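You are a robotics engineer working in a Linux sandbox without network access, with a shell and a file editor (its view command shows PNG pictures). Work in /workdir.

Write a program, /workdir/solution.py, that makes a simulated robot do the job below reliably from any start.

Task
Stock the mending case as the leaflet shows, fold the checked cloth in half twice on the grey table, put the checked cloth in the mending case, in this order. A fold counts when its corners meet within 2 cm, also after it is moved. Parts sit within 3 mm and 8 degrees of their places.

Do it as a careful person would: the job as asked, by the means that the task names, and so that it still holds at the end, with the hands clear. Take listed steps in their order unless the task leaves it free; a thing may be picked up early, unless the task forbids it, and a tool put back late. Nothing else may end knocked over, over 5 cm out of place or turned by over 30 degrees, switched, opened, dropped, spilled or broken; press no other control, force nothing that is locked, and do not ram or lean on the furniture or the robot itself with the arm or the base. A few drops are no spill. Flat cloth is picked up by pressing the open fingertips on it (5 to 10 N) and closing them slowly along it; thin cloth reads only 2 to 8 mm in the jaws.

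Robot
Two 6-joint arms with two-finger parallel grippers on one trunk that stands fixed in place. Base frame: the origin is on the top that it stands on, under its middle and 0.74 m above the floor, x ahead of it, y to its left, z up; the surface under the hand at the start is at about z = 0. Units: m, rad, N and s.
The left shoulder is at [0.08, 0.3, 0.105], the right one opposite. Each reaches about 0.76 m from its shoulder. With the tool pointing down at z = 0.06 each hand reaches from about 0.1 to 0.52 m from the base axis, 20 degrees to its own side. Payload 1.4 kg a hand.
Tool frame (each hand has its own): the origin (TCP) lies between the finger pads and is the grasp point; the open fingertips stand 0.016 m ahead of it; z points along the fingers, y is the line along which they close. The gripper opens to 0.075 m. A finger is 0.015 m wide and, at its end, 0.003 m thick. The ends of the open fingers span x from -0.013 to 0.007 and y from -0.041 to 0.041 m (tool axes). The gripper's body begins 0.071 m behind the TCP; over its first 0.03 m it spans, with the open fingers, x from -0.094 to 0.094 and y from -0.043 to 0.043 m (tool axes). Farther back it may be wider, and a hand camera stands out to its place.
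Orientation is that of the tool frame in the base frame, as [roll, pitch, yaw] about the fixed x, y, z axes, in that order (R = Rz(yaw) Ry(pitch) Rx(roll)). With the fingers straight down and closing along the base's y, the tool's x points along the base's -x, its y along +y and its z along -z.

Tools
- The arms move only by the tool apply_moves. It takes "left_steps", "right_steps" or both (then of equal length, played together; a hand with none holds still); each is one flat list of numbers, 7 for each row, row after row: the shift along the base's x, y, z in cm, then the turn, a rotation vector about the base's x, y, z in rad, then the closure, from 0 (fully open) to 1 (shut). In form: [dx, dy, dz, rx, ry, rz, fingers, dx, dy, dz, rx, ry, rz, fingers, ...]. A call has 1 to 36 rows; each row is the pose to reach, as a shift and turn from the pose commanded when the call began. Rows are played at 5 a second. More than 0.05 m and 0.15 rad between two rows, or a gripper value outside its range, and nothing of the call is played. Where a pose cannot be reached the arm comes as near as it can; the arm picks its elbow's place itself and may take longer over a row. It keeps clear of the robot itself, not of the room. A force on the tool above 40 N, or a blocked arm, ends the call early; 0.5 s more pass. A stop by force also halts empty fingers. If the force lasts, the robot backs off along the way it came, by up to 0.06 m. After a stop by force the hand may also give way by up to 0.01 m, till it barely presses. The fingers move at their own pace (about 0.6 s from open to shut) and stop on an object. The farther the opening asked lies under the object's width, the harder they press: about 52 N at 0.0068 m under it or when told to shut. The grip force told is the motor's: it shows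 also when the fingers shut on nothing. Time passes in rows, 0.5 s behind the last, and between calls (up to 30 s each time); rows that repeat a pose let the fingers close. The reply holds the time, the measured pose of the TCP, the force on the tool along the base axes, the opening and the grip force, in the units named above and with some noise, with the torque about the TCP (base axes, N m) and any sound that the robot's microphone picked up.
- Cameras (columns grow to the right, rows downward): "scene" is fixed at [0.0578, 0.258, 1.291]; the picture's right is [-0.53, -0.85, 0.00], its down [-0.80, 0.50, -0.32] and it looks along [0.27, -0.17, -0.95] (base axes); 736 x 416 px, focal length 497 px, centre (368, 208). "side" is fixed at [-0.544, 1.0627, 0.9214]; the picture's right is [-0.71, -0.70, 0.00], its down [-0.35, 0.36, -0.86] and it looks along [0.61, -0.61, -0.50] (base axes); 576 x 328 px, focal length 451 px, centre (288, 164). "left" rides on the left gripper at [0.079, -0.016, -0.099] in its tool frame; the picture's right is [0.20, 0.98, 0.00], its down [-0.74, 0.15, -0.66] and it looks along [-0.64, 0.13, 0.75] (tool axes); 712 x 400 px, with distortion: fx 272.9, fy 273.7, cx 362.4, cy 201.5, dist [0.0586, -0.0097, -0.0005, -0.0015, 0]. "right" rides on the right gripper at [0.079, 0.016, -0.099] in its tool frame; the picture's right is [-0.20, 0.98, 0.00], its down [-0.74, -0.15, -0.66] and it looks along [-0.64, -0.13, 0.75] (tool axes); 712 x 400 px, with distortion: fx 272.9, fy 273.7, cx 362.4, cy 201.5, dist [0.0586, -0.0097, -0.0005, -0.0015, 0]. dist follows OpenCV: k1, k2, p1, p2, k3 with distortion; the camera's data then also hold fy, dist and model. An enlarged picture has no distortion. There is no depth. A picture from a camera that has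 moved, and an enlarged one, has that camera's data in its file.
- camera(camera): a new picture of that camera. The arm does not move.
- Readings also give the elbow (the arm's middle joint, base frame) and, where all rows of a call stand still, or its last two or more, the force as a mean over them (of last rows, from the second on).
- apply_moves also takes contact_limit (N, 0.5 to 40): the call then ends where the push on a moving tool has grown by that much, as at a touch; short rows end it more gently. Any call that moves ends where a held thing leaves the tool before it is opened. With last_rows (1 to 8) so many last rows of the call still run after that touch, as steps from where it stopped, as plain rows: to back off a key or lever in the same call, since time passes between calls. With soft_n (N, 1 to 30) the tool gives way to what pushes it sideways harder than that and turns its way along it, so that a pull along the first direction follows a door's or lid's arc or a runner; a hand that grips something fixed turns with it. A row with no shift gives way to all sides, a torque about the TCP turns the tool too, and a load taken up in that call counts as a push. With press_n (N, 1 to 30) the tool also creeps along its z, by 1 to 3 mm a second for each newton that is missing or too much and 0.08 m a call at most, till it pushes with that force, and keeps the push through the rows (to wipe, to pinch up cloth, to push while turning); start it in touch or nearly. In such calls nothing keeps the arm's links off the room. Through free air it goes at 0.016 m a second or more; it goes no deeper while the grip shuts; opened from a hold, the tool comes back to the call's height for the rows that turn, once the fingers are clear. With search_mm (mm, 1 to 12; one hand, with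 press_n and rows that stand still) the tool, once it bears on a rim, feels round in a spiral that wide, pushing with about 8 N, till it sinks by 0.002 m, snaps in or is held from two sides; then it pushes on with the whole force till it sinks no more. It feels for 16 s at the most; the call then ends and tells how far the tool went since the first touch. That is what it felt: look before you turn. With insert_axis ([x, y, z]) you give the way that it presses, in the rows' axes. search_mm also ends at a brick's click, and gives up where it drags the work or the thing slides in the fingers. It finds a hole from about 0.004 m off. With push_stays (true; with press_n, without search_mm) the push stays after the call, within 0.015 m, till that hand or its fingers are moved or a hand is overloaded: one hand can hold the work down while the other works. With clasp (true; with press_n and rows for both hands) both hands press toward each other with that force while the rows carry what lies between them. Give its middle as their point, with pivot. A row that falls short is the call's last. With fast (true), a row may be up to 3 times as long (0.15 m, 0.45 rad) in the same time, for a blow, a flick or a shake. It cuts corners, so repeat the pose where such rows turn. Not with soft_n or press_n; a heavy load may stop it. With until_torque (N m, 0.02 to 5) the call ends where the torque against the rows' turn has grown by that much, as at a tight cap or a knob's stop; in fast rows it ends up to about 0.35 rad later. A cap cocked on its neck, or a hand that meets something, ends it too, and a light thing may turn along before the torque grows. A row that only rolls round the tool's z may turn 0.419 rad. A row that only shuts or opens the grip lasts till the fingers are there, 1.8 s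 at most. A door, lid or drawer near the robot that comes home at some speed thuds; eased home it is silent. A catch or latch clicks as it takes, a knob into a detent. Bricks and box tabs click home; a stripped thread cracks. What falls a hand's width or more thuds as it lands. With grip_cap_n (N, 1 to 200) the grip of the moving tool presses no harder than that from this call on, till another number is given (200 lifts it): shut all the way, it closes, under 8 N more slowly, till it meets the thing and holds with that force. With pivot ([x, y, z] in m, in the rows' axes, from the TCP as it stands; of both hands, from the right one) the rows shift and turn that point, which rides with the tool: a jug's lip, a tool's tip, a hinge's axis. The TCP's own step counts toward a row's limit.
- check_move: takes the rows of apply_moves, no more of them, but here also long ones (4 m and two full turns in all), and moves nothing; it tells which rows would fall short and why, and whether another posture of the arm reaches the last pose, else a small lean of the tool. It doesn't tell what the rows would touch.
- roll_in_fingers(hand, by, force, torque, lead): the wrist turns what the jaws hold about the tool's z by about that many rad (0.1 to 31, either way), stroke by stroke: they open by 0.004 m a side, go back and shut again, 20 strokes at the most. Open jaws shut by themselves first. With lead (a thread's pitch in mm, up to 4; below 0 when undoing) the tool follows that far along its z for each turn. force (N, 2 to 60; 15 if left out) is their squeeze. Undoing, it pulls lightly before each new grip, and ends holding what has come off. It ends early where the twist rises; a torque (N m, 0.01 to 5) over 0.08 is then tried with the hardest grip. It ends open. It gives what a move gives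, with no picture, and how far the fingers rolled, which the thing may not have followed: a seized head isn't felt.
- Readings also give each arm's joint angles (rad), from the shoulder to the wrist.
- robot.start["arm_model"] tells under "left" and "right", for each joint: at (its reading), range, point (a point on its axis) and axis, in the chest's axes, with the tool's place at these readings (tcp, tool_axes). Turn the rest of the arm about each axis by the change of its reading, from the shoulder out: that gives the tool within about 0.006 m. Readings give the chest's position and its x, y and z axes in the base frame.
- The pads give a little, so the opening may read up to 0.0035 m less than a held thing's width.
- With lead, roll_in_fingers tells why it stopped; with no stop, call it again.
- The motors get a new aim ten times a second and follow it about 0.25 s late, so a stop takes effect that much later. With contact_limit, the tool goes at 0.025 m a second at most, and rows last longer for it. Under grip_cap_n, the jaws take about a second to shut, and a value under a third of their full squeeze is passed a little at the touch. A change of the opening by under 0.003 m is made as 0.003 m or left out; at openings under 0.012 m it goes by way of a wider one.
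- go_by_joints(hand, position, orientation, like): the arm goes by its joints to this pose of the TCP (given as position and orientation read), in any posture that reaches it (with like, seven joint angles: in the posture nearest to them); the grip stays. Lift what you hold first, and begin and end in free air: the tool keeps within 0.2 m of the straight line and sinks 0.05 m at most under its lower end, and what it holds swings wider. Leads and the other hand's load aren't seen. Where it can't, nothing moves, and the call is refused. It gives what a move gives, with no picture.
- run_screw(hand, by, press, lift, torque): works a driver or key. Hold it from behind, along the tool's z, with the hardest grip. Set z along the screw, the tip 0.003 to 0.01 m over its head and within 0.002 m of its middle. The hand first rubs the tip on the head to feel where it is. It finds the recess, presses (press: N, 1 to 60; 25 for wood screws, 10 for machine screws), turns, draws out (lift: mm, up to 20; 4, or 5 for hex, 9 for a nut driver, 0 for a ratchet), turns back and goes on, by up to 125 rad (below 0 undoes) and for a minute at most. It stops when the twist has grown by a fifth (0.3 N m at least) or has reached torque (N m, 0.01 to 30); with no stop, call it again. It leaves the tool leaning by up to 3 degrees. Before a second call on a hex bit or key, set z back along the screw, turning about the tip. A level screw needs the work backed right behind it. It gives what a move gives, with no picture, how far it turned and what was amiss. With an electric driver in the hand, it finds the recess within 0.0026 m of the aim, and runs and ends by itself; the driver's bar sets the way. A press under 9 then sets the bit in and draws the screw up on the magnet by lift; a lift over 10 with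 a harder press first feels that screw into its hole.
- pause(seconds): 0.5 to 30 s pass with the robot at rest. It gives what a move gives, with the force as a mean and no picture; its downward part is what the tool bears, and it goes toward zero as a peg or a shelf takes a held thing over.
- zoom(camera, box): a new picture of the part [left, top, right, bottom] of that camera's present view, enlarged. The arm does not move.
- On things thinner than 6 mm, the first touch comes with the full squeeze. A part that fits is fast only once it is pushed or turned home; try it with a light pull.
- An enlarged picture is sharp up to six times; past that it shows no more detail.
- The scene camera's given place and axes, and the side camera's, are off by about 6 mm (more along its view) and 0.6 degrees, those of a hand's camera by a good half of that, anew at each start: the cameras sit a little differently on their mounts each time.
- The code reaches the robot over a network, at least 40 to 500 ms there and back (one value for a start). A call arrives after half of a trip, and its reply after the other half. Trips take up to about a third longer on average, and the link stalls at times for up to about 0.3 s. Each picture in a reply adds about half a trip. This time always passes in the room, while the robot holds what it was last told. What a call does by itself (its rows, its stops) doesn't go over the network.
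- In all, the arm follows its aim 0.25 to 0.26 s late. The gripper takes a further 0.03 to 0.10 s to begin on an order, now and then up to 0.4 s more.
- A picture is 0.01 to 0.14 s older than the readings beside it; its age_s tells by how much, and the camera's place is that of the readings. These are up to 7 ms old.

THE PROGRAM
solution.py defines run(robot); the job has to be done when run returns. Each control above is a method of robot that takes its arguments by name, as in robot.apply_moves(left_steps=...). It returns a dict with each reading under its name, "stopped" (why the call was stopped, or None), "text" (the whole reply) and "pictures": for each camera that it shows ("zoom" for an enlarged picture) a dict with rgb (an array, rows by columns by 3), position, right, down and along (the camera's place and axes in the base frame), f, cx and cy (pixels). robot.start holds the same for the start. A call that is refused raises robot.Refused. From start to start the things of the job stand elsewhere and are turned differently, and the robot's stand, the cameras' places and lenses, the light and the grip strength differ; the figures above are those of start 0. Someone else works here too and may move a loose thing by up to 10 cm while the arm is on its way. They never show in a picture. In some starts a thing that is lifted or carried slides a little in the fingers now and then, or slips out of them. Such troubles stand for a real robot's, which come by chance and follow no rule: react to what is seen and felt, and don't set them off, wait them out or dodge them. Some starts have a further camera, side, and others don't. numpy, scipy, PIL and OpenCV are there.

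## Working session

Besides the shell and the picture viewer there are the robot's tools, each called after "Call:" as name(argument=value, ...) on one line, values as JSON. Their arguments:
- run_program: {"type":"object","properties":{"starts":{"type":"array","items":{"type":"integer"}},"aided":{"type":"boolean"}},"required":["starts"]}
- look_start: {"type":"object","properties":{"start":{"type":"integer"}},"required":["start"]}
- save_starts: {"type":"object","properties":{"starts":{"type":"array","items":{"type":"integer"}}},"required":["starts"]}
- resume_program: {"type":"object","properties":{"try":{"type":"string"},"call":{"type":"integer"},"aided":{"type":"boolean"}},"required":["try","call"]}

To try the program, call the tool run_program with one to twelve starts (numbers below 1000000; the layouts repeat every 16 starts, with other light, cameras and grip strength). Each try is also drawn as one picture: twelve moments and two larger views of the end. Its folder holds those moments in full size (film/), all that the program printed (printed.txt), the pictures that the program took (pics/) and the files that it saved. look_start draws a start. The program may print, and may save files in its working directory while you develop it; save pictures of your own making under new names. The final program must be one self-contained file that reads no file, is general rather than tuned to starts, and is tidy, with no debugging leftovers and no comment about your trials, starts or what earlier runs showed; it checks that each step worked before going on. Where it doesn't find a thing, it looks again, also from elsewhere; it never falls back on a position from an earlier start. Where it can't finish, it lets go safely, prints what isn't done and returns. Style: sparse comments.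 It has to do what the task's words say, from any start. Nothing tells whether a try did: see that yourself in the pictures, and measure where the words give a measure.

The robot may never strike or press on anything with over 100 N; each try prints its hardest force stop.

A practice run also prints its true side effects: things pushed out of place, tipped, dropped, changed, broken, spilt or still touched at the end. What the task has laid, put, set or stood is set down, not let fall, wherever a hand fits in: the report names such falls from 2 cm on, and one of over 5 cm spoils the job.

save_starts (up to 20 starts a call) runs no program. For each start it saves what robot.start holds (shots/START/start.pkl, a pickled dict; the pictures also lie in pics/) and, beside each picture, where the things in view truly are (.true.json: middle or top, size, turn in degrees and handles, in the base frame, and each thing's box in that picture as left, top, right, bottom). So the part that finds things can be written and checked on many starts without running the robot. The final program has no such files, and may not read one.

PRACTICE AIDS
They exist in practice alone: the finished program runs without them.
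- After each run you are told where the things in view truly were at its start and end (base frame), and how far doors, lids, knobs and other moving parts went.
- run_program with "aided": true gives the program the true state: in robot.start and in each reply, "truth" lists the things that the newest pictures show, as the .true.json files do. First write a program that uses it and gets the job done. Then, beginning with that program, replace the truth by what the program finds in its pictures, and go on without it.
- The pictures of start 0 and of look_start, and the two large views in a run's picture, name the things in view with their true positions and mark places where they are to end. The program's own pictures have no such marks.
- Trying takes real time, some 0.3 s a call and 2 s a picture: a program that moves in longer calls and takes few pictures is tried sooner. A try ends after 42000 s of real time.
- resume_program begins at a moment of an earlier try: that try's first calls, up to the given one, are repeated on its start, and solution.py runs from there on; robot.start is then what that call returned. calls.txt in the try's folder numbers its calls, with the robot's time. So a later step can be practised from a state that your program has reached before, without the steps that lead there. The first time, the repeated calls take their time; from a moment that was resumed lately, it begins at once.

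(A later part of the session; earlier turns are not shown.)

```bash
cd /workdir && cat x/c20.py; grep -n "Drape\|FirstFold\|Fold\b" mock.py bx.py devlib.py src/dev_hooks.py | cut -c1-200; grep -l "left the tool" runs/2*/printed.txt runs/19*/printed.txt | head; grep -h "left the tool" runs/2*/calls.txt runs/19*/calls.txt | cut -c1-220 | head -20
```

```text
def run(robot):
  try:
    n,rig=ready(robot); T.update(VAR.get(n,{})); dev('VAR',VAR.get(n))
    T.update(now=1,room=1); virtual_parts(rig); f=Folder(rig)
    [setattr(SecondFold,k,v) for k,v in T.items() if k.isupper()]; [setattr(FirstFold,k[2:],v) for k,v in T.items() if k[:2]=='f_']
    f.persist(f.fold_twice)
    if 'fake' in T:
        room=rig.room; motion=f.tray@planar(np.array(T['fake']))@inverse(f.tray)
        for p in room.parts: p.foot=apply(motion,p.foot)
        dev('FAKE',place(room.case)); room.case=motion@room.case
        old=Folder.watch_case; count=[0]
        def watch(s):
            count[0]+=1
            if count[0]>=T['when']: old(s)
        Folder.watch_case=watch
    T.get("stow") and f.persist(f.stow); dev('END',place(rig.room.case))
  except Exception as e: dev('CRASH',repr(e),[(x.name,x.lineno) for x in traceback.extract_tb(e.__traceback__)])
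mock.py:37:    if 'Drape' in G: G['Drape'].see_middle=lambda *a:None
```

```bash
cd /workdir && cat mock.py | cut -c1-220; grep -rh "left the tool" runs/20*/printed.txt runs/21*/printed.txt runs/20*/*.log runs/20*/log* 2>/dev/null | cut -c1-260 | head -12; ls runs/209_start403 | head -20; cat lg
```

```text
"""mock.py starts...: dry-run the built solution.py's cloth main with ideal kinematics and vision"""
import sys,pickle,os,types,numpy as np
src=open('/workdir/solution.py').read()
for n in map(int,sys.argv[1:]):
    M=types.ModuleType('sol'); sys.modules['sol']=M; G=M.__dict__; exec(compile(src,'solution.py','exec'),G)
    start=pickle.load(open(f'/workdir/shots/{n}/start.pkl','rb')); os.makedirs('/tmp/mock',exist_ok=True); os.chdir('/tmp/mock')
    R=G['Rotation']; pose=G['pose']
    class Robot:
        class Refused(Exception): pass
        def __init__(s):
            s.start=start; s.r={k:v for k,v in start.items() if k!='pictures'}; s.r['text']=''; s.r['stopped']=None
        def apply_moves(s,**k):
            for h in ('left','right'):
                if h+'_steps' in k:
                    rows=np.array(k[h+'_steps']).reshape(-1,7); d=np.diff(np.vstack([np.zeros(7),rows]),axis=0)
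                    assert len(rows)<=36 and np.isfinite(rows).all()
                    if np.linalg.norm(d[:,:3],axis=1).max()>5 or np.linalg.norm(d[:,3:6],axis=1).max()>.15: raise s.Refused('row too long')
                    l=rows[-1]; s.r[h+'_position']=np.array(s.r[h+'_position'])+l[:3]/100
                    s.r[h+'_orientation']=(R.from_rotvec(l[3:6])*R.from_euler('xyz',s.r[h+'_orientation'])).as_euler('xyz'); s.r[h+'_finger_gap']=max(.075*(1-l[6]),.003)
            s.r['clock']+=len(rows)/5+.8; return dict(s.r)
        def check_move(s,**k): return dict(text='')
        def pause(s,**k): return dict(s.r)
        def camera(s,**k): return dict(s.r)
        def go_by_joints(s,**k): return dict(s.r)
    G['Arm'].look=lambda s,p=None:None; G['Rig'].look=lambda s,p=None:None
    G['find_corner']=lambda v,g,*a,**k:g; G['dev_now']=lambda *a:None; G['save_state']=lambda *a:None; G['true_corners']=lambda r:None; G['stripe_phase']=lambda *a:complex(-1,.5); G['edge_turn']=lambda *a:.06
    def tc(r):
        fr=sys._getframe(1)
        if fr.f_code.co_name not in('trial','loc'): return None
        while 'f' not in fr.f_locals: fr=fr.f_back
        return fr.f_locals['f'].sheet.frame[:3,3]+[-.083,-.083,0]+np.random.rand(4,3)*.01
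    G['true_corners']=tc
    def fs(views,room,d):
        f=sys._getframe(1).f_locals['self']
        return f.sheet or G['Sheet'](pose(G['apply'](room.case,[.1,.36,0]),G['rot'](.2*G['Z'])),[.34,.34],.93)
    G['find_sheet']=fs; G['fit_checks']=lambda v,c,s,r:(1,c[:3,3],c[:3,:2].T); G['margin']=lambda *a:np.random.rand()*.025; G['cloth_evidence']=lambda v,p,*a:-np.ones(len(p))
    if 'Drape' in G: G['Drape'].see_middle=lambda *a:None
    G["follow_case"]=lambda *r:None
    G['run'](Robot()); print('==',n); os.system("grep -v '^[0-9]* [0-9]*s    ' log.txt | grep -E 'TIGHT|CRASH|slide|END|TROUBLE' | cut -c1-210")
114 178s     move l 17 {'grip_cap_n': 200} [281.  144.6  20.5] F [-0.8, -0.9, -1.1] gap 0.017 0.0 stopped in row 7 (left hand): the held thing left the tool; the commanded pose is now the measured one
114 178s     move r 17 {'grip_cap_n': 200} [289.5  14.2  21.3] F [0.0, 0.4, 0.3] gap 0.0163 0.1 stopped in row 7 (left hand): the held thing left the tool; the commanded pose is now the measured one
125 198s     move l 17 {'grip_cap_n': 200} [286.7  89.   21.6] F [-1.9, 0.0, 1.5] gap 0.0291 0.3 stopped in row 3 (left hand): the held thing left the tool; the commanded pose is now the measured one
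125 198s     move r 17 {'grip_cap_n': 200} [301.1 -38.   21.9] F [0.2, 0.0, 0.2] gap 0.0291 0.0 stopped in row 3 (left hand): the held thing left the tool; the commanded pose is now the measured one
126 200s     move l 16 {'grip_cap_n': 200} [285.3  88.   22. ] F [-0.5, 0.3, 0.2] gap 0.0207 0.2 stopped in row 4 (left hand): the held thing left the tool; the commanded pose is now the measured one
126 200s     move r 16 {'grip_cap_n': 200} [302.4 -35.3  21.7] F [-0.1, 0.4, -0.6] gap 0.023 0.2 stopped in row 4 (left hand): the held thing left the tool; the commanded pose is now the measured one
127 203s     move l 14 {'grip_cap_n': 200} [285.7  86.   22.1] F [-0.5, -0.4, 0.4] gap 0.0133 0.1 stopped in row 5 (right hand): the held thing left the tool; the commanded pose is now the measured one
127 203s     move r 14 {'grip_cap_n': 200} [303.7 -33.   21. ] F [0.8, 0.8, 1.1] gap 0.0148 0.2 stopped in row 5 (right hand): the held thing left the tool; the commanded pose is now the measured one
132 215s  move l 16  [278.6  99.4  43.5] F [-0.3, 0.3, -0.4] gap 0.0 41.1 stopped in row 14 (left hand): the held thing left the tool; the commanded pose is now the measured one
132 215s  move r 16  [296.9 -47.4  43.6] F [0.5, -0.5, -0.6] gap 0.0011 53.1 stopped in row 14 (left hand): the held thing left the tool; the commanded pose is now the measured one
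132 215s  CRASH Stopped('stopped in row 14 (left hand): the held thing left the tool; the commanded pose is now the measured one') [('run', 2878), ('make', 2845), ('take_up', 2840), ('go', 2092), ('carry', 1349), ('play', 1340)]
121 194s     move l 17 {'grip_cap_n': 200} [306.6 131.   18.2] F [0.1, 0.5, 1.1] gap 0.0284 0.2 stopped in row 4 (left hand): the held thing left the tool; the commanded pose is now the measured one
calls.txt
film
film.png
log.txt
pics
printed.txt
solution.py
state_fold1.pkl
state_ready2.pkl
views.pkl
#!/bin/bash
# lg RUN [pattern] : level-1 log lines
grep -v "^[0-9]* [0-9]*s     " /workdir/runs/$1/log.txt | tr -s ' ' | sed 's/\[ /[/g' | grep -E "${2:-.}" | cut -c1-${W:-200}
```

```bash
cd /workdir && cat > e.py <<'EOF'
from ed import *
f='7_cloth.py'
between(f,'class Fold:','    def missed(self):\n        """The right hand has also missed', '''class Fold:
    """Each hand has its poses from a corner on its own side of the cloth: onward along that side, inward and up."""

    def __init__(self, rig, sheet):
        self.rig, self.arms = rig, rig.arms
        edge, length, width = min(sheet.edges(), key=lambda each: each[0][0, 0])
        self.onward = edge[:3, 0]
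        middle = place(edge) + self.PINCH_AT * length * self.onward
        self.corners = {arm: middle - width / 2 * self.inward(arm) for arm in self.arms}
        self.insets, self.splays = dict(zip(self.arms, self.INSETS)), dict(zip(self.arms, self.SPLAYS))
        self.lags, self.pinched_again = dict.fromkeys(self.arms, 0.), False

    def inward(self, arm):
        return np.cross(Z, self.onward) * (1 if arm is self.rig.left else -1)

    def tool(self, arm, onward, height, tilt=0., opening=0.):
        """The pose with the rear fingertip at this place from the hand's corner; a tilt points the fingers back."""
        turn = rot(tilt * np.cross(Z, self.onward))
        matrix = turn @ hand_down(heading(self.inward(arm)), self.splays[arm])
        point = self.insets[arm] * self.inward(arm) + onward * self.onward + (height + .006 * abs(matrix[2, 0])) * Z
        return pose(self.corners[arm], rot(-self.lags[arm] * Z)) @ at_tip(point + opening / 2 * turn @ self.onward, matrix)

    def go(self, *stops, arms=None, step=.012, opening=None):
        self.rig.carry({arm: [self.tool(arm, *stop) for stop in stops] for arm in arms or self.arms}, step, opening)

    def settle(self, *stop, arms=None):
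        for arm in arms or self.arms:
            arm.settle(self.tool(arm, *stop), .008)

    def middle(self):
        return np.mean([*self.corners.values()], 0)

    def spacing(self):
        return norm(self.corners[self.rig.left] - self.corners[self.rig.right])

    def square_up(self, middle, onward, stretch=0.):
        spacing, self.onward = self.spacing() + stretch, onward
        self.corners = {arm: middle - spacing / 2 * self.inward(arm) for arm in self.arms}

    def within_reach(self):
        """Splay the hands as far as they need to reach their corners; returns whether that is enough."""
        for arm in self.arms:
            while not arm.reaches(np.array([self.tool(arm, 0, height) for height in (-.01, .02)]), .08).all():
                self.splays[arm] += .04
                if self.splays[arm] > .82:
                    return False
        return True

    def press(self, tools):
        self.rig.play({arm: ([arm.pressing(tool, self.FORCE * share) for share in (0, .3, .6, 1, 1)], None)
                       for arm, tool in tools.items()})
        dev_now(self.rig, 'pressed'); dev_look([*tools])  #D

    def empty_hands(self):
        return [arm for arm in self.arms if arm.gap < 1.2 * LAYER]

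    def take_up(self):
        arms = self.arms
        for attempt in range(4):
            self.pinch(arms, attempt)
            dev('GAP', *[arm.gap * 1000 for arm in self.arms])  #D
            arms = self.missed()
            if not arms:
                return
            self.pinched_again |= self.rig.right in arms
        raise Trouble('the fingers did not catch the cloth')

    def let_go(self, onward, height, tilt):
        """Open the fingers on the table and draw them off the pinched ridge."""
        gaps = np.array([.008, .014, .02, .02])
        self.rig.play({arm: ([self.tool(arm, onward + gap / 2, height, tilt, -gap) for gap in gaps], gaps) for arm in self.arms})
        dev_now(self.rig, 'wide')  #D
        self.go((onward + .022, .02, tilt, -.02), (onward + .035, .05, .2, -.02), step=.006)
        dev_now(self.rig, 'open')  #D

    def leave(self):
        self.rig.carry({arm: [shifted(arm.goal, .02 * Z), shifted(arm.goal, .05 * Z - .06 * self.inward(arm))]
                        for arm in self.arms})
        [arm.look() for arm in self.arms]  #D


class FirstFold(Fold):
    """The cloth is lifted by the ends of its middle line, so that its halves hang together, and is laid down so."""
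    PINCH_AT, INSETS, SPLAYS, FORCE = .5, (.025, .025), (.15, .15), 9
    OPENING, TILT = .036, .4
    UP, OUT = ((0, .1, .2), (0, .18, .5)), (-.205, .175, .75)
    DOWN = ((-.19, .155, .75), (-.17, .146, .75), (-.145, .133, .75),
            (-.085, .1, TILT), (-.035, .055, TILT), (-.01, .02, TILT), (0, .008, TILT))

    def see_side(self, arm, overview):
        """Find the middle of the hand's side of the cloth."""
        def extent(direction, steps, sideways):
            evidence = cloth_evidence(views, self.corners[arm] + steps[:, None, None] * direction + sideways, .08)
            return steps[evidence.sum(1).cumsum().argmax()]

        views, inward = [arm.look(), overview], self.inward(arm)
        hem = np.outer(np.arange(.012, .045, .002), inward)
        ahead, behind = (extent(way * self.onward, CLOTH / 2 + span(.047, .001), hem) for way in (1, -1))
        aside = extent(-inward, span(.04, .001), np.outer(span(.033, .002), self.onward))
        dev('NOTE middle', arm.side[0], np.array([ahead, behind]) * 1000, -aside * 1000)  #D
        if abs(ahead + behind - CLOTH) > .018 or abs(aside) > .025:
            raise Trouble('the cloth is not where it was seen')
        self.corners[arm] = self.corners[arm] + (ahead - behind) / 2 * self.onward - aside * inward

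    def see_line(self, arm):
        """The middle line is the nearest border between two stripes."""
        phase = stripe_phase(arm.look(), self.corners[arm] + self.insets[arm] * self.inward(arm) + .003 * Z, self.onward)
        off = np.angle(1e-9 - phase ** 2) * CHECK / 2 / PI
        dev('NOTE line', arm.side[0], off * 1000, np.sign(np.angle(phase)))  #D
        self.corners[arm] = self.corners[arm] + off * self.onward

    def pinch(self, arms, attempt):
        opening = self.OPENING + .004 * attempt
        self.go(*[(0, .03)] * 2, arms=arms, opening=opening)
        if not attempt:
            for arm in arms:
                self.see_line(arm)
        self.settle(0, .008, arms=arms)
        tools = {arm: self.tool(arm, 0, 0) for arm in arms}
        self.press(tools)
        squeeze(self.rig, arms, lambda arm, gap: arm.pressing(tools[arm], self.FORCE), opening)
        dev_now(self.rig, 'shut'); dev_look(arms)  #D

    def missed(self):
        with suppress(Stopped):
            self.go((0, 0), (0, .012), (0, .05), step=.008)
        dev_now(self.rig, 'up'); dev_look(self.arms); dev('GAP', *[arm.gap * 1000 for arm in self.arms])  #D
        arms = self.empty_hands()
        if arms:
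            self.rig.carry({arm: [self.tool(arm, 0, .03 if arm in arms else .006)] for arm in self.arms}, .006)
        return arms

    def make(self, beside):
        self.rig.take_places({arm: self.tool(arm, 0, .08, .1) for arm in self.arms}, self.OPENING)
        overview = self.rig.look(self.middle() + grid([-.22, .22], [-.22, .22], [0]))
        for arm in self.arms:
            self.see_side(arm, overview)
        self.take_up()
        self.corners = {arm: corner - .0015 * self.inward(arm) for arm, corner in self.corners.items()}
        self.go(*self.UP)
        self.square_up(beside + [.28, .17, 0], -X)
        self.splays = dict(zip(self.arms, self.SPLAYS))
        self.go(self.OUT, step=.008)
        self.rig.call('pause', seconds=2)
        dev_now(self.rig, 'hanging')  #D
        self.go(*self.DOWN, step=.008)
        dev_now(self.rig, 'down'); dev_look(self.arms)  #D
        self.let_go(*self.DOWN[-1])
        self.leave()
        return Sheet(pose(self.middle() + CLOTH / 4 * X), [CLOTH / 2, CLOTH])


class SecondFold(Fold):
    """The far end is turned over onto the near one. The right hand has the corners, the left one the first fold."""
    PINCH_AT, INSETS, SPLAYS, FORCE = 0, (.028, .030), (.6, .55), 14
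    DEPTHS, TILT, LANDING = (.024, .025), .35, -.0225
    PEEK, LIFT = (.03, .035), (.03, .08)
    HIGH = (-.17, .12, .1), (-.17, .17, .2)
    DOWN = (-.185, .115, .3), (-.15, .112, TILT), (-.11, .095, TILT), (-.085, .075, TILT)
    NEAR = (-.085, .05, TILT), (-.069, .035, TILT)

    def overview(self):
        return self.rig.look(np.vstack([corner + grid([-.1, .1], [-.1, .1], [0]) for corner in self.corners.values()]))

    def see_corners(self, arms, toward):
        """The raised first fold looks askew, and nearer to the other corner than it is."""
        overview, left = self.overview(), self.rig.left
        for arm in arms:
            corner = find_corner([arm.look(), overview], self.corners[arm], toward * self.onward, self.inward(arm),
                                 turned=arm is not left)
            if corner is None:
                raise Trouble('a corner of the cloth is not where it should be')
            arm is left and dev('NOTE width', (self.corners[self.rig.right] - corner) @ self.inward(arm) * 1000)  #D
            self.corners[arm] = corner - .013 * (arm is left) * self.inward(arm)
            dev_corner(arm, self.corners[arm])  #D
        if left in arms and abs(self.spacing() - CLOTH / 2) > .04:
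            raise Trouble('the folded cloth has not the width that it should have')

    def pinch(self, arms, attempt):
        """Gather the edge between one fingertip on the cloth and one that sweeps in from beside it."""
        depths = dict(zip(self.arms, np.add(self.DEPTHS, .002 * attempt)))
        opening = max(depths.values()) + .008

        def tool(arm, height, gap):
            return self.tool(arm, depths[arm], height, -.0022 / max(gap, .025), -gap)

        def pressed(arm, gap):
            return arm.pressing(shifted(tool(arm, 0, gap), .005 * self.onward), self.FORCE, 2 * self.onward)

        for arm in arms:
            arm.set_opening(opening)
        self.rig.carry({arm: [tool(arm, .04, opening)] for arm in arms})
        self.see_corners(arms, 1)
        self.within_reach()
        for arm in arms:
            arm.settle(tool(arm, .012, opening))
        self.press({arm: tool(arm, 0, opening) for arm in arms})
        self.rig.play({arm: ([pressed(arm, opening)], None) for arm in arms})
        dev_now(self.rig, 'loaded')  #D
        squeeze(self.rig, arms, pressed, opening)
        dev_now(self.rig, 'shut'); dev_look(arms)  #D
        self.rig.carry({arm: [shifted(arm.tool, height * Z) for height in (0, .012)] for arm in arms}, .006)

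    def pin_and_open(self, onward, toward, opening, arms):
        """Hold the cloth down with one finger while the other one opens, a little higher, onward or back."""
        openings = np.r_[0, 0, np.linspace(0, opening, 7)]
        forces = np.minimum(2 * np.arange(9), PIN_FORCE)
        self.rig.play({arm: ([arm.pressing(self.tool(arm, onward + min(toward, 0) * gap, 0, -.07 * toward, gap), force)
                              for gap, force in zip(openings, forces)], openings) for arm in arms})
        self.rig.carry({arm: [shifted(arm.tool, height * Z) for height in (.006, .05)] for arm in arms}, .008)
        dev_now(self.rig, 'open')  #D

''')
EOF
cat ed.py; python3 e.py; grep -n "def missed" -A6 src/7_cloth.py | tail -n 12
```

```text
def sub(f,a,b,n=1):
    p='/workdir/src/'+f; s=open(p).read(); assert s.count(a)>=1,(f,a[:60]); assert n==0 or s.count(a)==n,(f,a[:60],s.count(a)); open(p,'w').write(s.replace(a,b))
def between(f,a,b,new):
    """replace from a up to (not including) b; b=None: to the end"""
    p='/workdir/src/'+f; s=open(p).read(); assert s.count(a)==1,(f,a,s.count(a)); i=s.index(a); j=len(s) if b is None else s.index(b,i+1); open(p,'w').write(s[:i]+new+s[j:])
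277-        dev_now(self.rig, 'up'); dev_look(self.arms); dev('GAP', *[arm.gap * 1000 for arm in self.arms])  #D
278-        arms = self.empty_hands()
279-        if arms:
280-            self.rig.carry({arm: [self.tool(arm, 0, .03 if arm in arms else .006)] for arm in self.arms}, .006)
--
363:    def missed(self):
364-        """The right hand has also missed where the lower layer stays behind on the table."""
365-        right = self.rig.right
366-        self.go(*[self.PEEK] * 2)
367-        behind = tip(right.tool) + grid(span(.006, .002) - .026, span(.03, .002)) @ [self.onward, self.inward(right)]
368-        covered = (cloth_evidence([right.look()], self.rig.room.grounded(behind)) > 0).mean()
369-        dev('NOTE behind', covered); dev_now(self.rig, 'checked'); dev_look(self.arms)  #D
```

```bash
cd /workdir && cat > e.py <<'EOF'
from ed import *
f='7_cloth.py'
sub(f,'''        empty = super().missed()
        arms = [arm for arm in self.arms if arm in empty or arm is right and covered > .12]''','''        arms = [arm for arm in self.arms if arm in self.empty_hands() or arm is right and covered > .12]''')
sub(f,'''        self.take_up()
        self.go(self.LIFT)
        held = np.mean([*self.corners.values()], 0)
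        middle = held + (.28 - held[0]) / self.onward[0] * self.onward
        self.square_up(middle + max(beside[1] + .13 - middle[1], 0) * Y, self.onward)
''','''        self.rig.take_places({arm: shifted(self.tool(arm, .05, .05), -.07 * self.inward(arm)) for arm in self.arms}, .04)
        self.take_up()
        self.go(self.LIFT)
        middle = self.middle() + (.28 - self.middle()[0]) / self.onward[0] * self.onward
        self.square_up(middle + max(beside[1] + .13 - middle[1], 0) * Y, self.onward, .005)
''')
between(f,'    def stroke_open(self, onward):','        left, right = self.arms\n        self.insets = {left: .022','''    def stroke(self, onward, length):
        self.go(*[(onward - .012, .05, -.08)] * 3, opening=0)
        self.go((onward - .012, .014, -.08), (onward, .008, -.08), step=.008)
        self.pin_and_open(onward, 1, length, self.arms)

    def stroke_open(self, onward):
        """The pinched ridge lies folded back. It is stroked flat, and once more toward the loose corners."""
''')
sub(f,'self.stroke(onward - .02, 1, .066)','self.stroke(onward - .02, .066)')
sub(f,'self.stroke(-.058, 1, .072)','self.stroke(-.058, .072)')
sub(f,'''        self.stroke_open(landing)
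''','''        self.let_go(landing, .01, self.TILT)
        dev_step(self)  #D
        self.stroke_open(landing)
''')
sub(f,'def squeeze(rig, poses, opening, shut=.001, cap=200):','def squeeze(rig, arms, posed, opening, shut=.001, cap=200):')
sub(f,'''            return rig.play({arm: ([posed(max(each, .01)) for each in openings], openings)
                             for arm, posed in poses.items()}, grip_cap_n=cap)''','''            return rig.play({arm: ([posed(arm, max(each, .01)) for each in openings], openings) for arm in arms}, grip_cap_n=cap)''')
sub(f,'(arm.gap for arm in poses))','(arm.gap for arm in arms))')
sub(f,'''        squeeze(self.rig, {arm: lambda gap: arm.pressing(
            astride(peak, lean, depth + min(opening - gap, .01), .004, gap), PEAK_FORCE)}, opening, 0, 25)''','''        squeeze(self.rig, [arm], lambda _, gap: arm.pressing(
            astride(peak, lean, depth + min(opening - gap, .01), .004, gap), PEAK_FORCE), opening, 0, 25)''')
sub(f,'self.arrange(self.beside + [.3, .16, 0], 0)','self.arrange(self.beside + [.3, .16, 0], 0, .03)')
sub(f,"f'ready{kind.LAYERS}'","f'ready{1 + (kind is SecondFold)}'")
EOF
python3 e.py; grep -n "partial\|LAYERS" src/*.py | cut -c1-160
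sed -i "s/if 'Drape' in G: G\['Drape'\].see_middle=lambda \*a:None/G['FirstFold'].see_side=lambda *a:None/" mock.py
cat > x/var.py <<'EOF'
VAR={n:dict(look=0,stow=1,DEPTHS=(.024,d),INSETS=(.028,i)) for n,d,i in [(401,.027,.03),(400,.025,.03),(403,.023,.03),(405,.023,.03),(404,.025,.03),(406,.027,.03),(408,.023,.03),(412,.025,.03),(409,.025,.03),(414,.023,.03),(410,.027,.03),(415,.025,.03)]}
EOF
python3 bx.py x/var.py x/c20.py && python3 -u mock.py 400 403; grep -h "NOTE middle" runs/21*/log.txt runs/209*/log.txt | cut -c1-80 | awk '{gsub(/[\[\]]/,""); print $6+$7, $8}' | sort -n | tr '\n' ';'
```

```text
src/1_geometry.py:3:from functools import cached_property, partial
src/6_stock.py:157:            whim = partial(self.rig.random.uniform, 0, 4 * self.failures)
2821 lines
== 400
18 32s  slide [0.3    0.1657 0.    ] -0.2 left right [0.34 0.34 0.29 0.29] [0.34 0.1  0.25 0.05] expect sheet [307. 170.] 0.02 [340. 340.] 0.93
60 132s  slide [0.2404 0.135  0.    ] -1.3508 left right [0.36 0.3  0.41 0.19] [0.36 0.06 0.18 0.14] expect sheet [298. 166.] -1.29 [166. 333.] 1.00
75 163s  slide [0.2404 0.135  0.    ] -0.0643 left right [0.41 0.2  0.36 0.16] [0.18 0.13 0.12 0.11] expect sheet [249. 139.] -1.34 [166. 333.] 1.00
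90 195s  TIGHT r ['make', 'take_up', 'pinch', 'press'] -13 [ 0.42 -0.05  0.01] own 202 range 0.37
91 197s  TIGHT r ['fold', 'make', 'take_up', 'pinch'] -11 [ 0.4  -0.05  0.01] own 200 range 0.36
92 198s  TIGHT r ['make', 'take_up', 'pinch', 'squeeze'] -11 [ 0.41 -0.03  0.02] own 197 range 0.35
93 202s  TIGHT r ['make', 'take_up', 'pinch', 'carry'] -9 [ 0.4  -0.03  0.03] own 197 range 0.36
94 204s  TIGHT r ['take_up', 'missed', 'go', 'carry'] 4 [ 0.39 -0.05  0.03] own 201 range 0.38
98 216s  CRASH AttributeError("'SecondFold' object has no attribute 'shift_corners'") [('run', 2810), ('persist', 2651), ('fold_twice', 2538), ('fold', 2530), ('make', 2355)]
== 403
17 29s  slide [0.3    0.0252 0.    ] -0.2 left right [0.31 0.09 0.32 0.14] [ 0.31 -0.15  0.28 -0.09] expect sheet [300.  18.] 0.02 [340. 340.] 0.93
59 131s  slide [0.28   0.0052 0.    ] -1.5708 left right [0.36 0.16 0.4  0.01] [ 0.36 -0.08  0.16  0.01] expect sheet [284.   4.] -1.51 [166. 333.] 1.00
82 183s  CRASH AttributeError("'SecondFold' object has no attribute 'shift_corners'") [('run', 2810), ('persist', 2651), ('fold_twice', 2538), ('fold', 2530), ('make', 2355)]
329 2.0;330 -0.0;330 -0.0;330 -0.0;330 -1.0;330 2.0;330 2.0;331 -0.0;331 -0.0;331 -1.0;331 -1.0;331 1.0;331 1.0;331 11.0;331 2.0;331 2.0;331 2.0;331 2.0;331 4.0;331 5.0;332 1.0;332 1.0;332 1.0;332 2.0;332 3.0;332 4.0;333 -0.0;333 -0.0;333 -1.0;333 -2.0;333 -2.0;333 -2.0;333 -3.0;333 1.0;333 1.0;333 1.0;333 1.0;333 2.0;333 3.0;333 3.0;333 6.0;334 -0.0;334 -1.0;334 1.0;334 1.0;334 1.0;334 1.0;334 2.0;334 2.0;335 -1.0;335 -1.0;335 -2.0;335 -2.0;335 -2.0;335 3.0;336 -1.0;336 -2.0;339 6.0;340 7.0;340 9.0;341 -3.0;341 -3.0;342 -3.0;342 -4.0;343 -4.0;344 -2.0;
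```

```bash
cd /workdir && cat > e.py <<'EOF'
from ed import *
f='7_cloth.py'
sub(f,'''        self.shift_corners(.04)
''','''        self.square_up(self.middle() + .04 * self.onward, self.onward)
''')
sub(f,'abs(ahead + behind - CLOTH) > .018','abs(ahead + behind - CLOTH) > .022')
EOF
python3 e.py; python3 bx.py x/var.py x/c20.py && python3 -u mock.py 400 403 | grep -v "TIGHT.*\(press\|pinch\|missed\)"
```

```text
2821 lines
== 400
18 32s  slide [0.3    0.1657 0.    ] -0.2 left right [0.34 0.34 0.29 0.29] [0.34 0.1  0.25 0.05] expect sheet [307. 170.] 0.02 [340. 340.] 0.93
60 132s  slide [0.2404 0.135  0.    ] -1.3508 left right [0.36 0.3  0.41 0.19] [0.36 0.06 0.18 0.14] expect sheet [298. 166.] -1.29 [166. 333.] 1.00
75 163s  slide [0.2404 0.135  0.    ] -0.0643 left right [0.41 0.2  0.36 0.16] [0.18 0.13 0.12 0.11] expect sheet [249. 139.] -1.34 [166. 333.] 1.00
133 301s  slide [0.4257 0.1306 0.    ] -1.5678 left [0.3  0.19 0.48 0.19] expect sheet [429. 140.] -1.51 [166. 166.] 1.00
141 317s  TROUBLE the folded cloth is not where it was seen [('persist', 2651), ('stow', 2624), ('draw_in', 2595), ('pinch_peak', 2556)]
152 335s  TROUBLE the folded cloth is not where it was seen [('persist', 2651), ('stow', 2624), ('draw_in', 2595), ('pinch_peak', 2556)]
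159 345s  TROUBLE the folded cloth is not where it was seen [('persist', 2651), ('stow', 2624), ('draw_in', 2595), ('pinch_peak', 2556)]
166 355s  TROUBLE the folded cloth is not where it was seen [('persist', 2651), ('stow', 2624), ('draw_in', 2595), ('pinch_peak', 2556)]
173 366s  TROUBLE the folded cloth is not where it was seen [('persist', 2651), ('stow', 2624), ('draw_in', 2595), ('pinch_peak', 2556)]
175 366s  CRASH Trouble('the folded cloth is not where it was seen') [('run', 2820), ('persist', 2656), ('persist', 2651), ('stow', 2624), ('draw_in', 2595), ('pinch_peak', 2556)]
== 403
17 29s  slide [0.3    0.0252 0.    ] -0.2 left right [0.31 0.09 0.32 0.14] [ 0.31 -0.15  0.28 -0.09] expect sheet [300.  18.] 0.02 [340. 340.] 0.93
59 131s  slide [0.28   0.0052 0.    ] -1.5708 left right [0.36 0.16 0.4  0.01] [ 0.36 -0.08  0.16  0.01] expect sheet [284.   4.] -1.51 [166. 333.] 1.00
119 274s  slide [ 0.3673 -0.1157  0.    ] -1.5658 right [ 0.37  0.02  0.39 -0.16] expect sheet [ 369. -111.] -1.51 [166. 166.] 1.00
126 285s  TROUBLE the folded cloth is not where it was seen [('persist', 2651), ('stow', 2624), ('draw_in', 2595), ('pinch_peak', 2556)]
133 296s  TROUBLE the folded cloth is not where it was seen [('persist', 2651), ('stow', 2624), ('draw_in', 2595), ('pinch_peak', 2556)]
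140 307s  TROUBLE the folded cloth is not where it was seen [('persist', 2651), ('stow', 2624), ('draw_in', 2595), ('pinch_peak', 2556)]
147 318s  TROUBLE the folded cloth is not where it was seen [('persist', 2651), ('stow', 2624), ('draw_in', 2595), ('pinch_peak', 2556)]
154 328s  TROUBLE the folded cloth is not where it was seen [('persist', 2651), ('stow', 2624), ('draw_in', 2595), ('pinch_peak', 2556)]
156 328s  CRASH Trouble('the folded cloth is not where it was seen') [('run', 2820), ('persist', 2656), ('persist', 2651), ('stow', 2624), ('draw_in', 2595), ('pinch_peak', 2556)]
```

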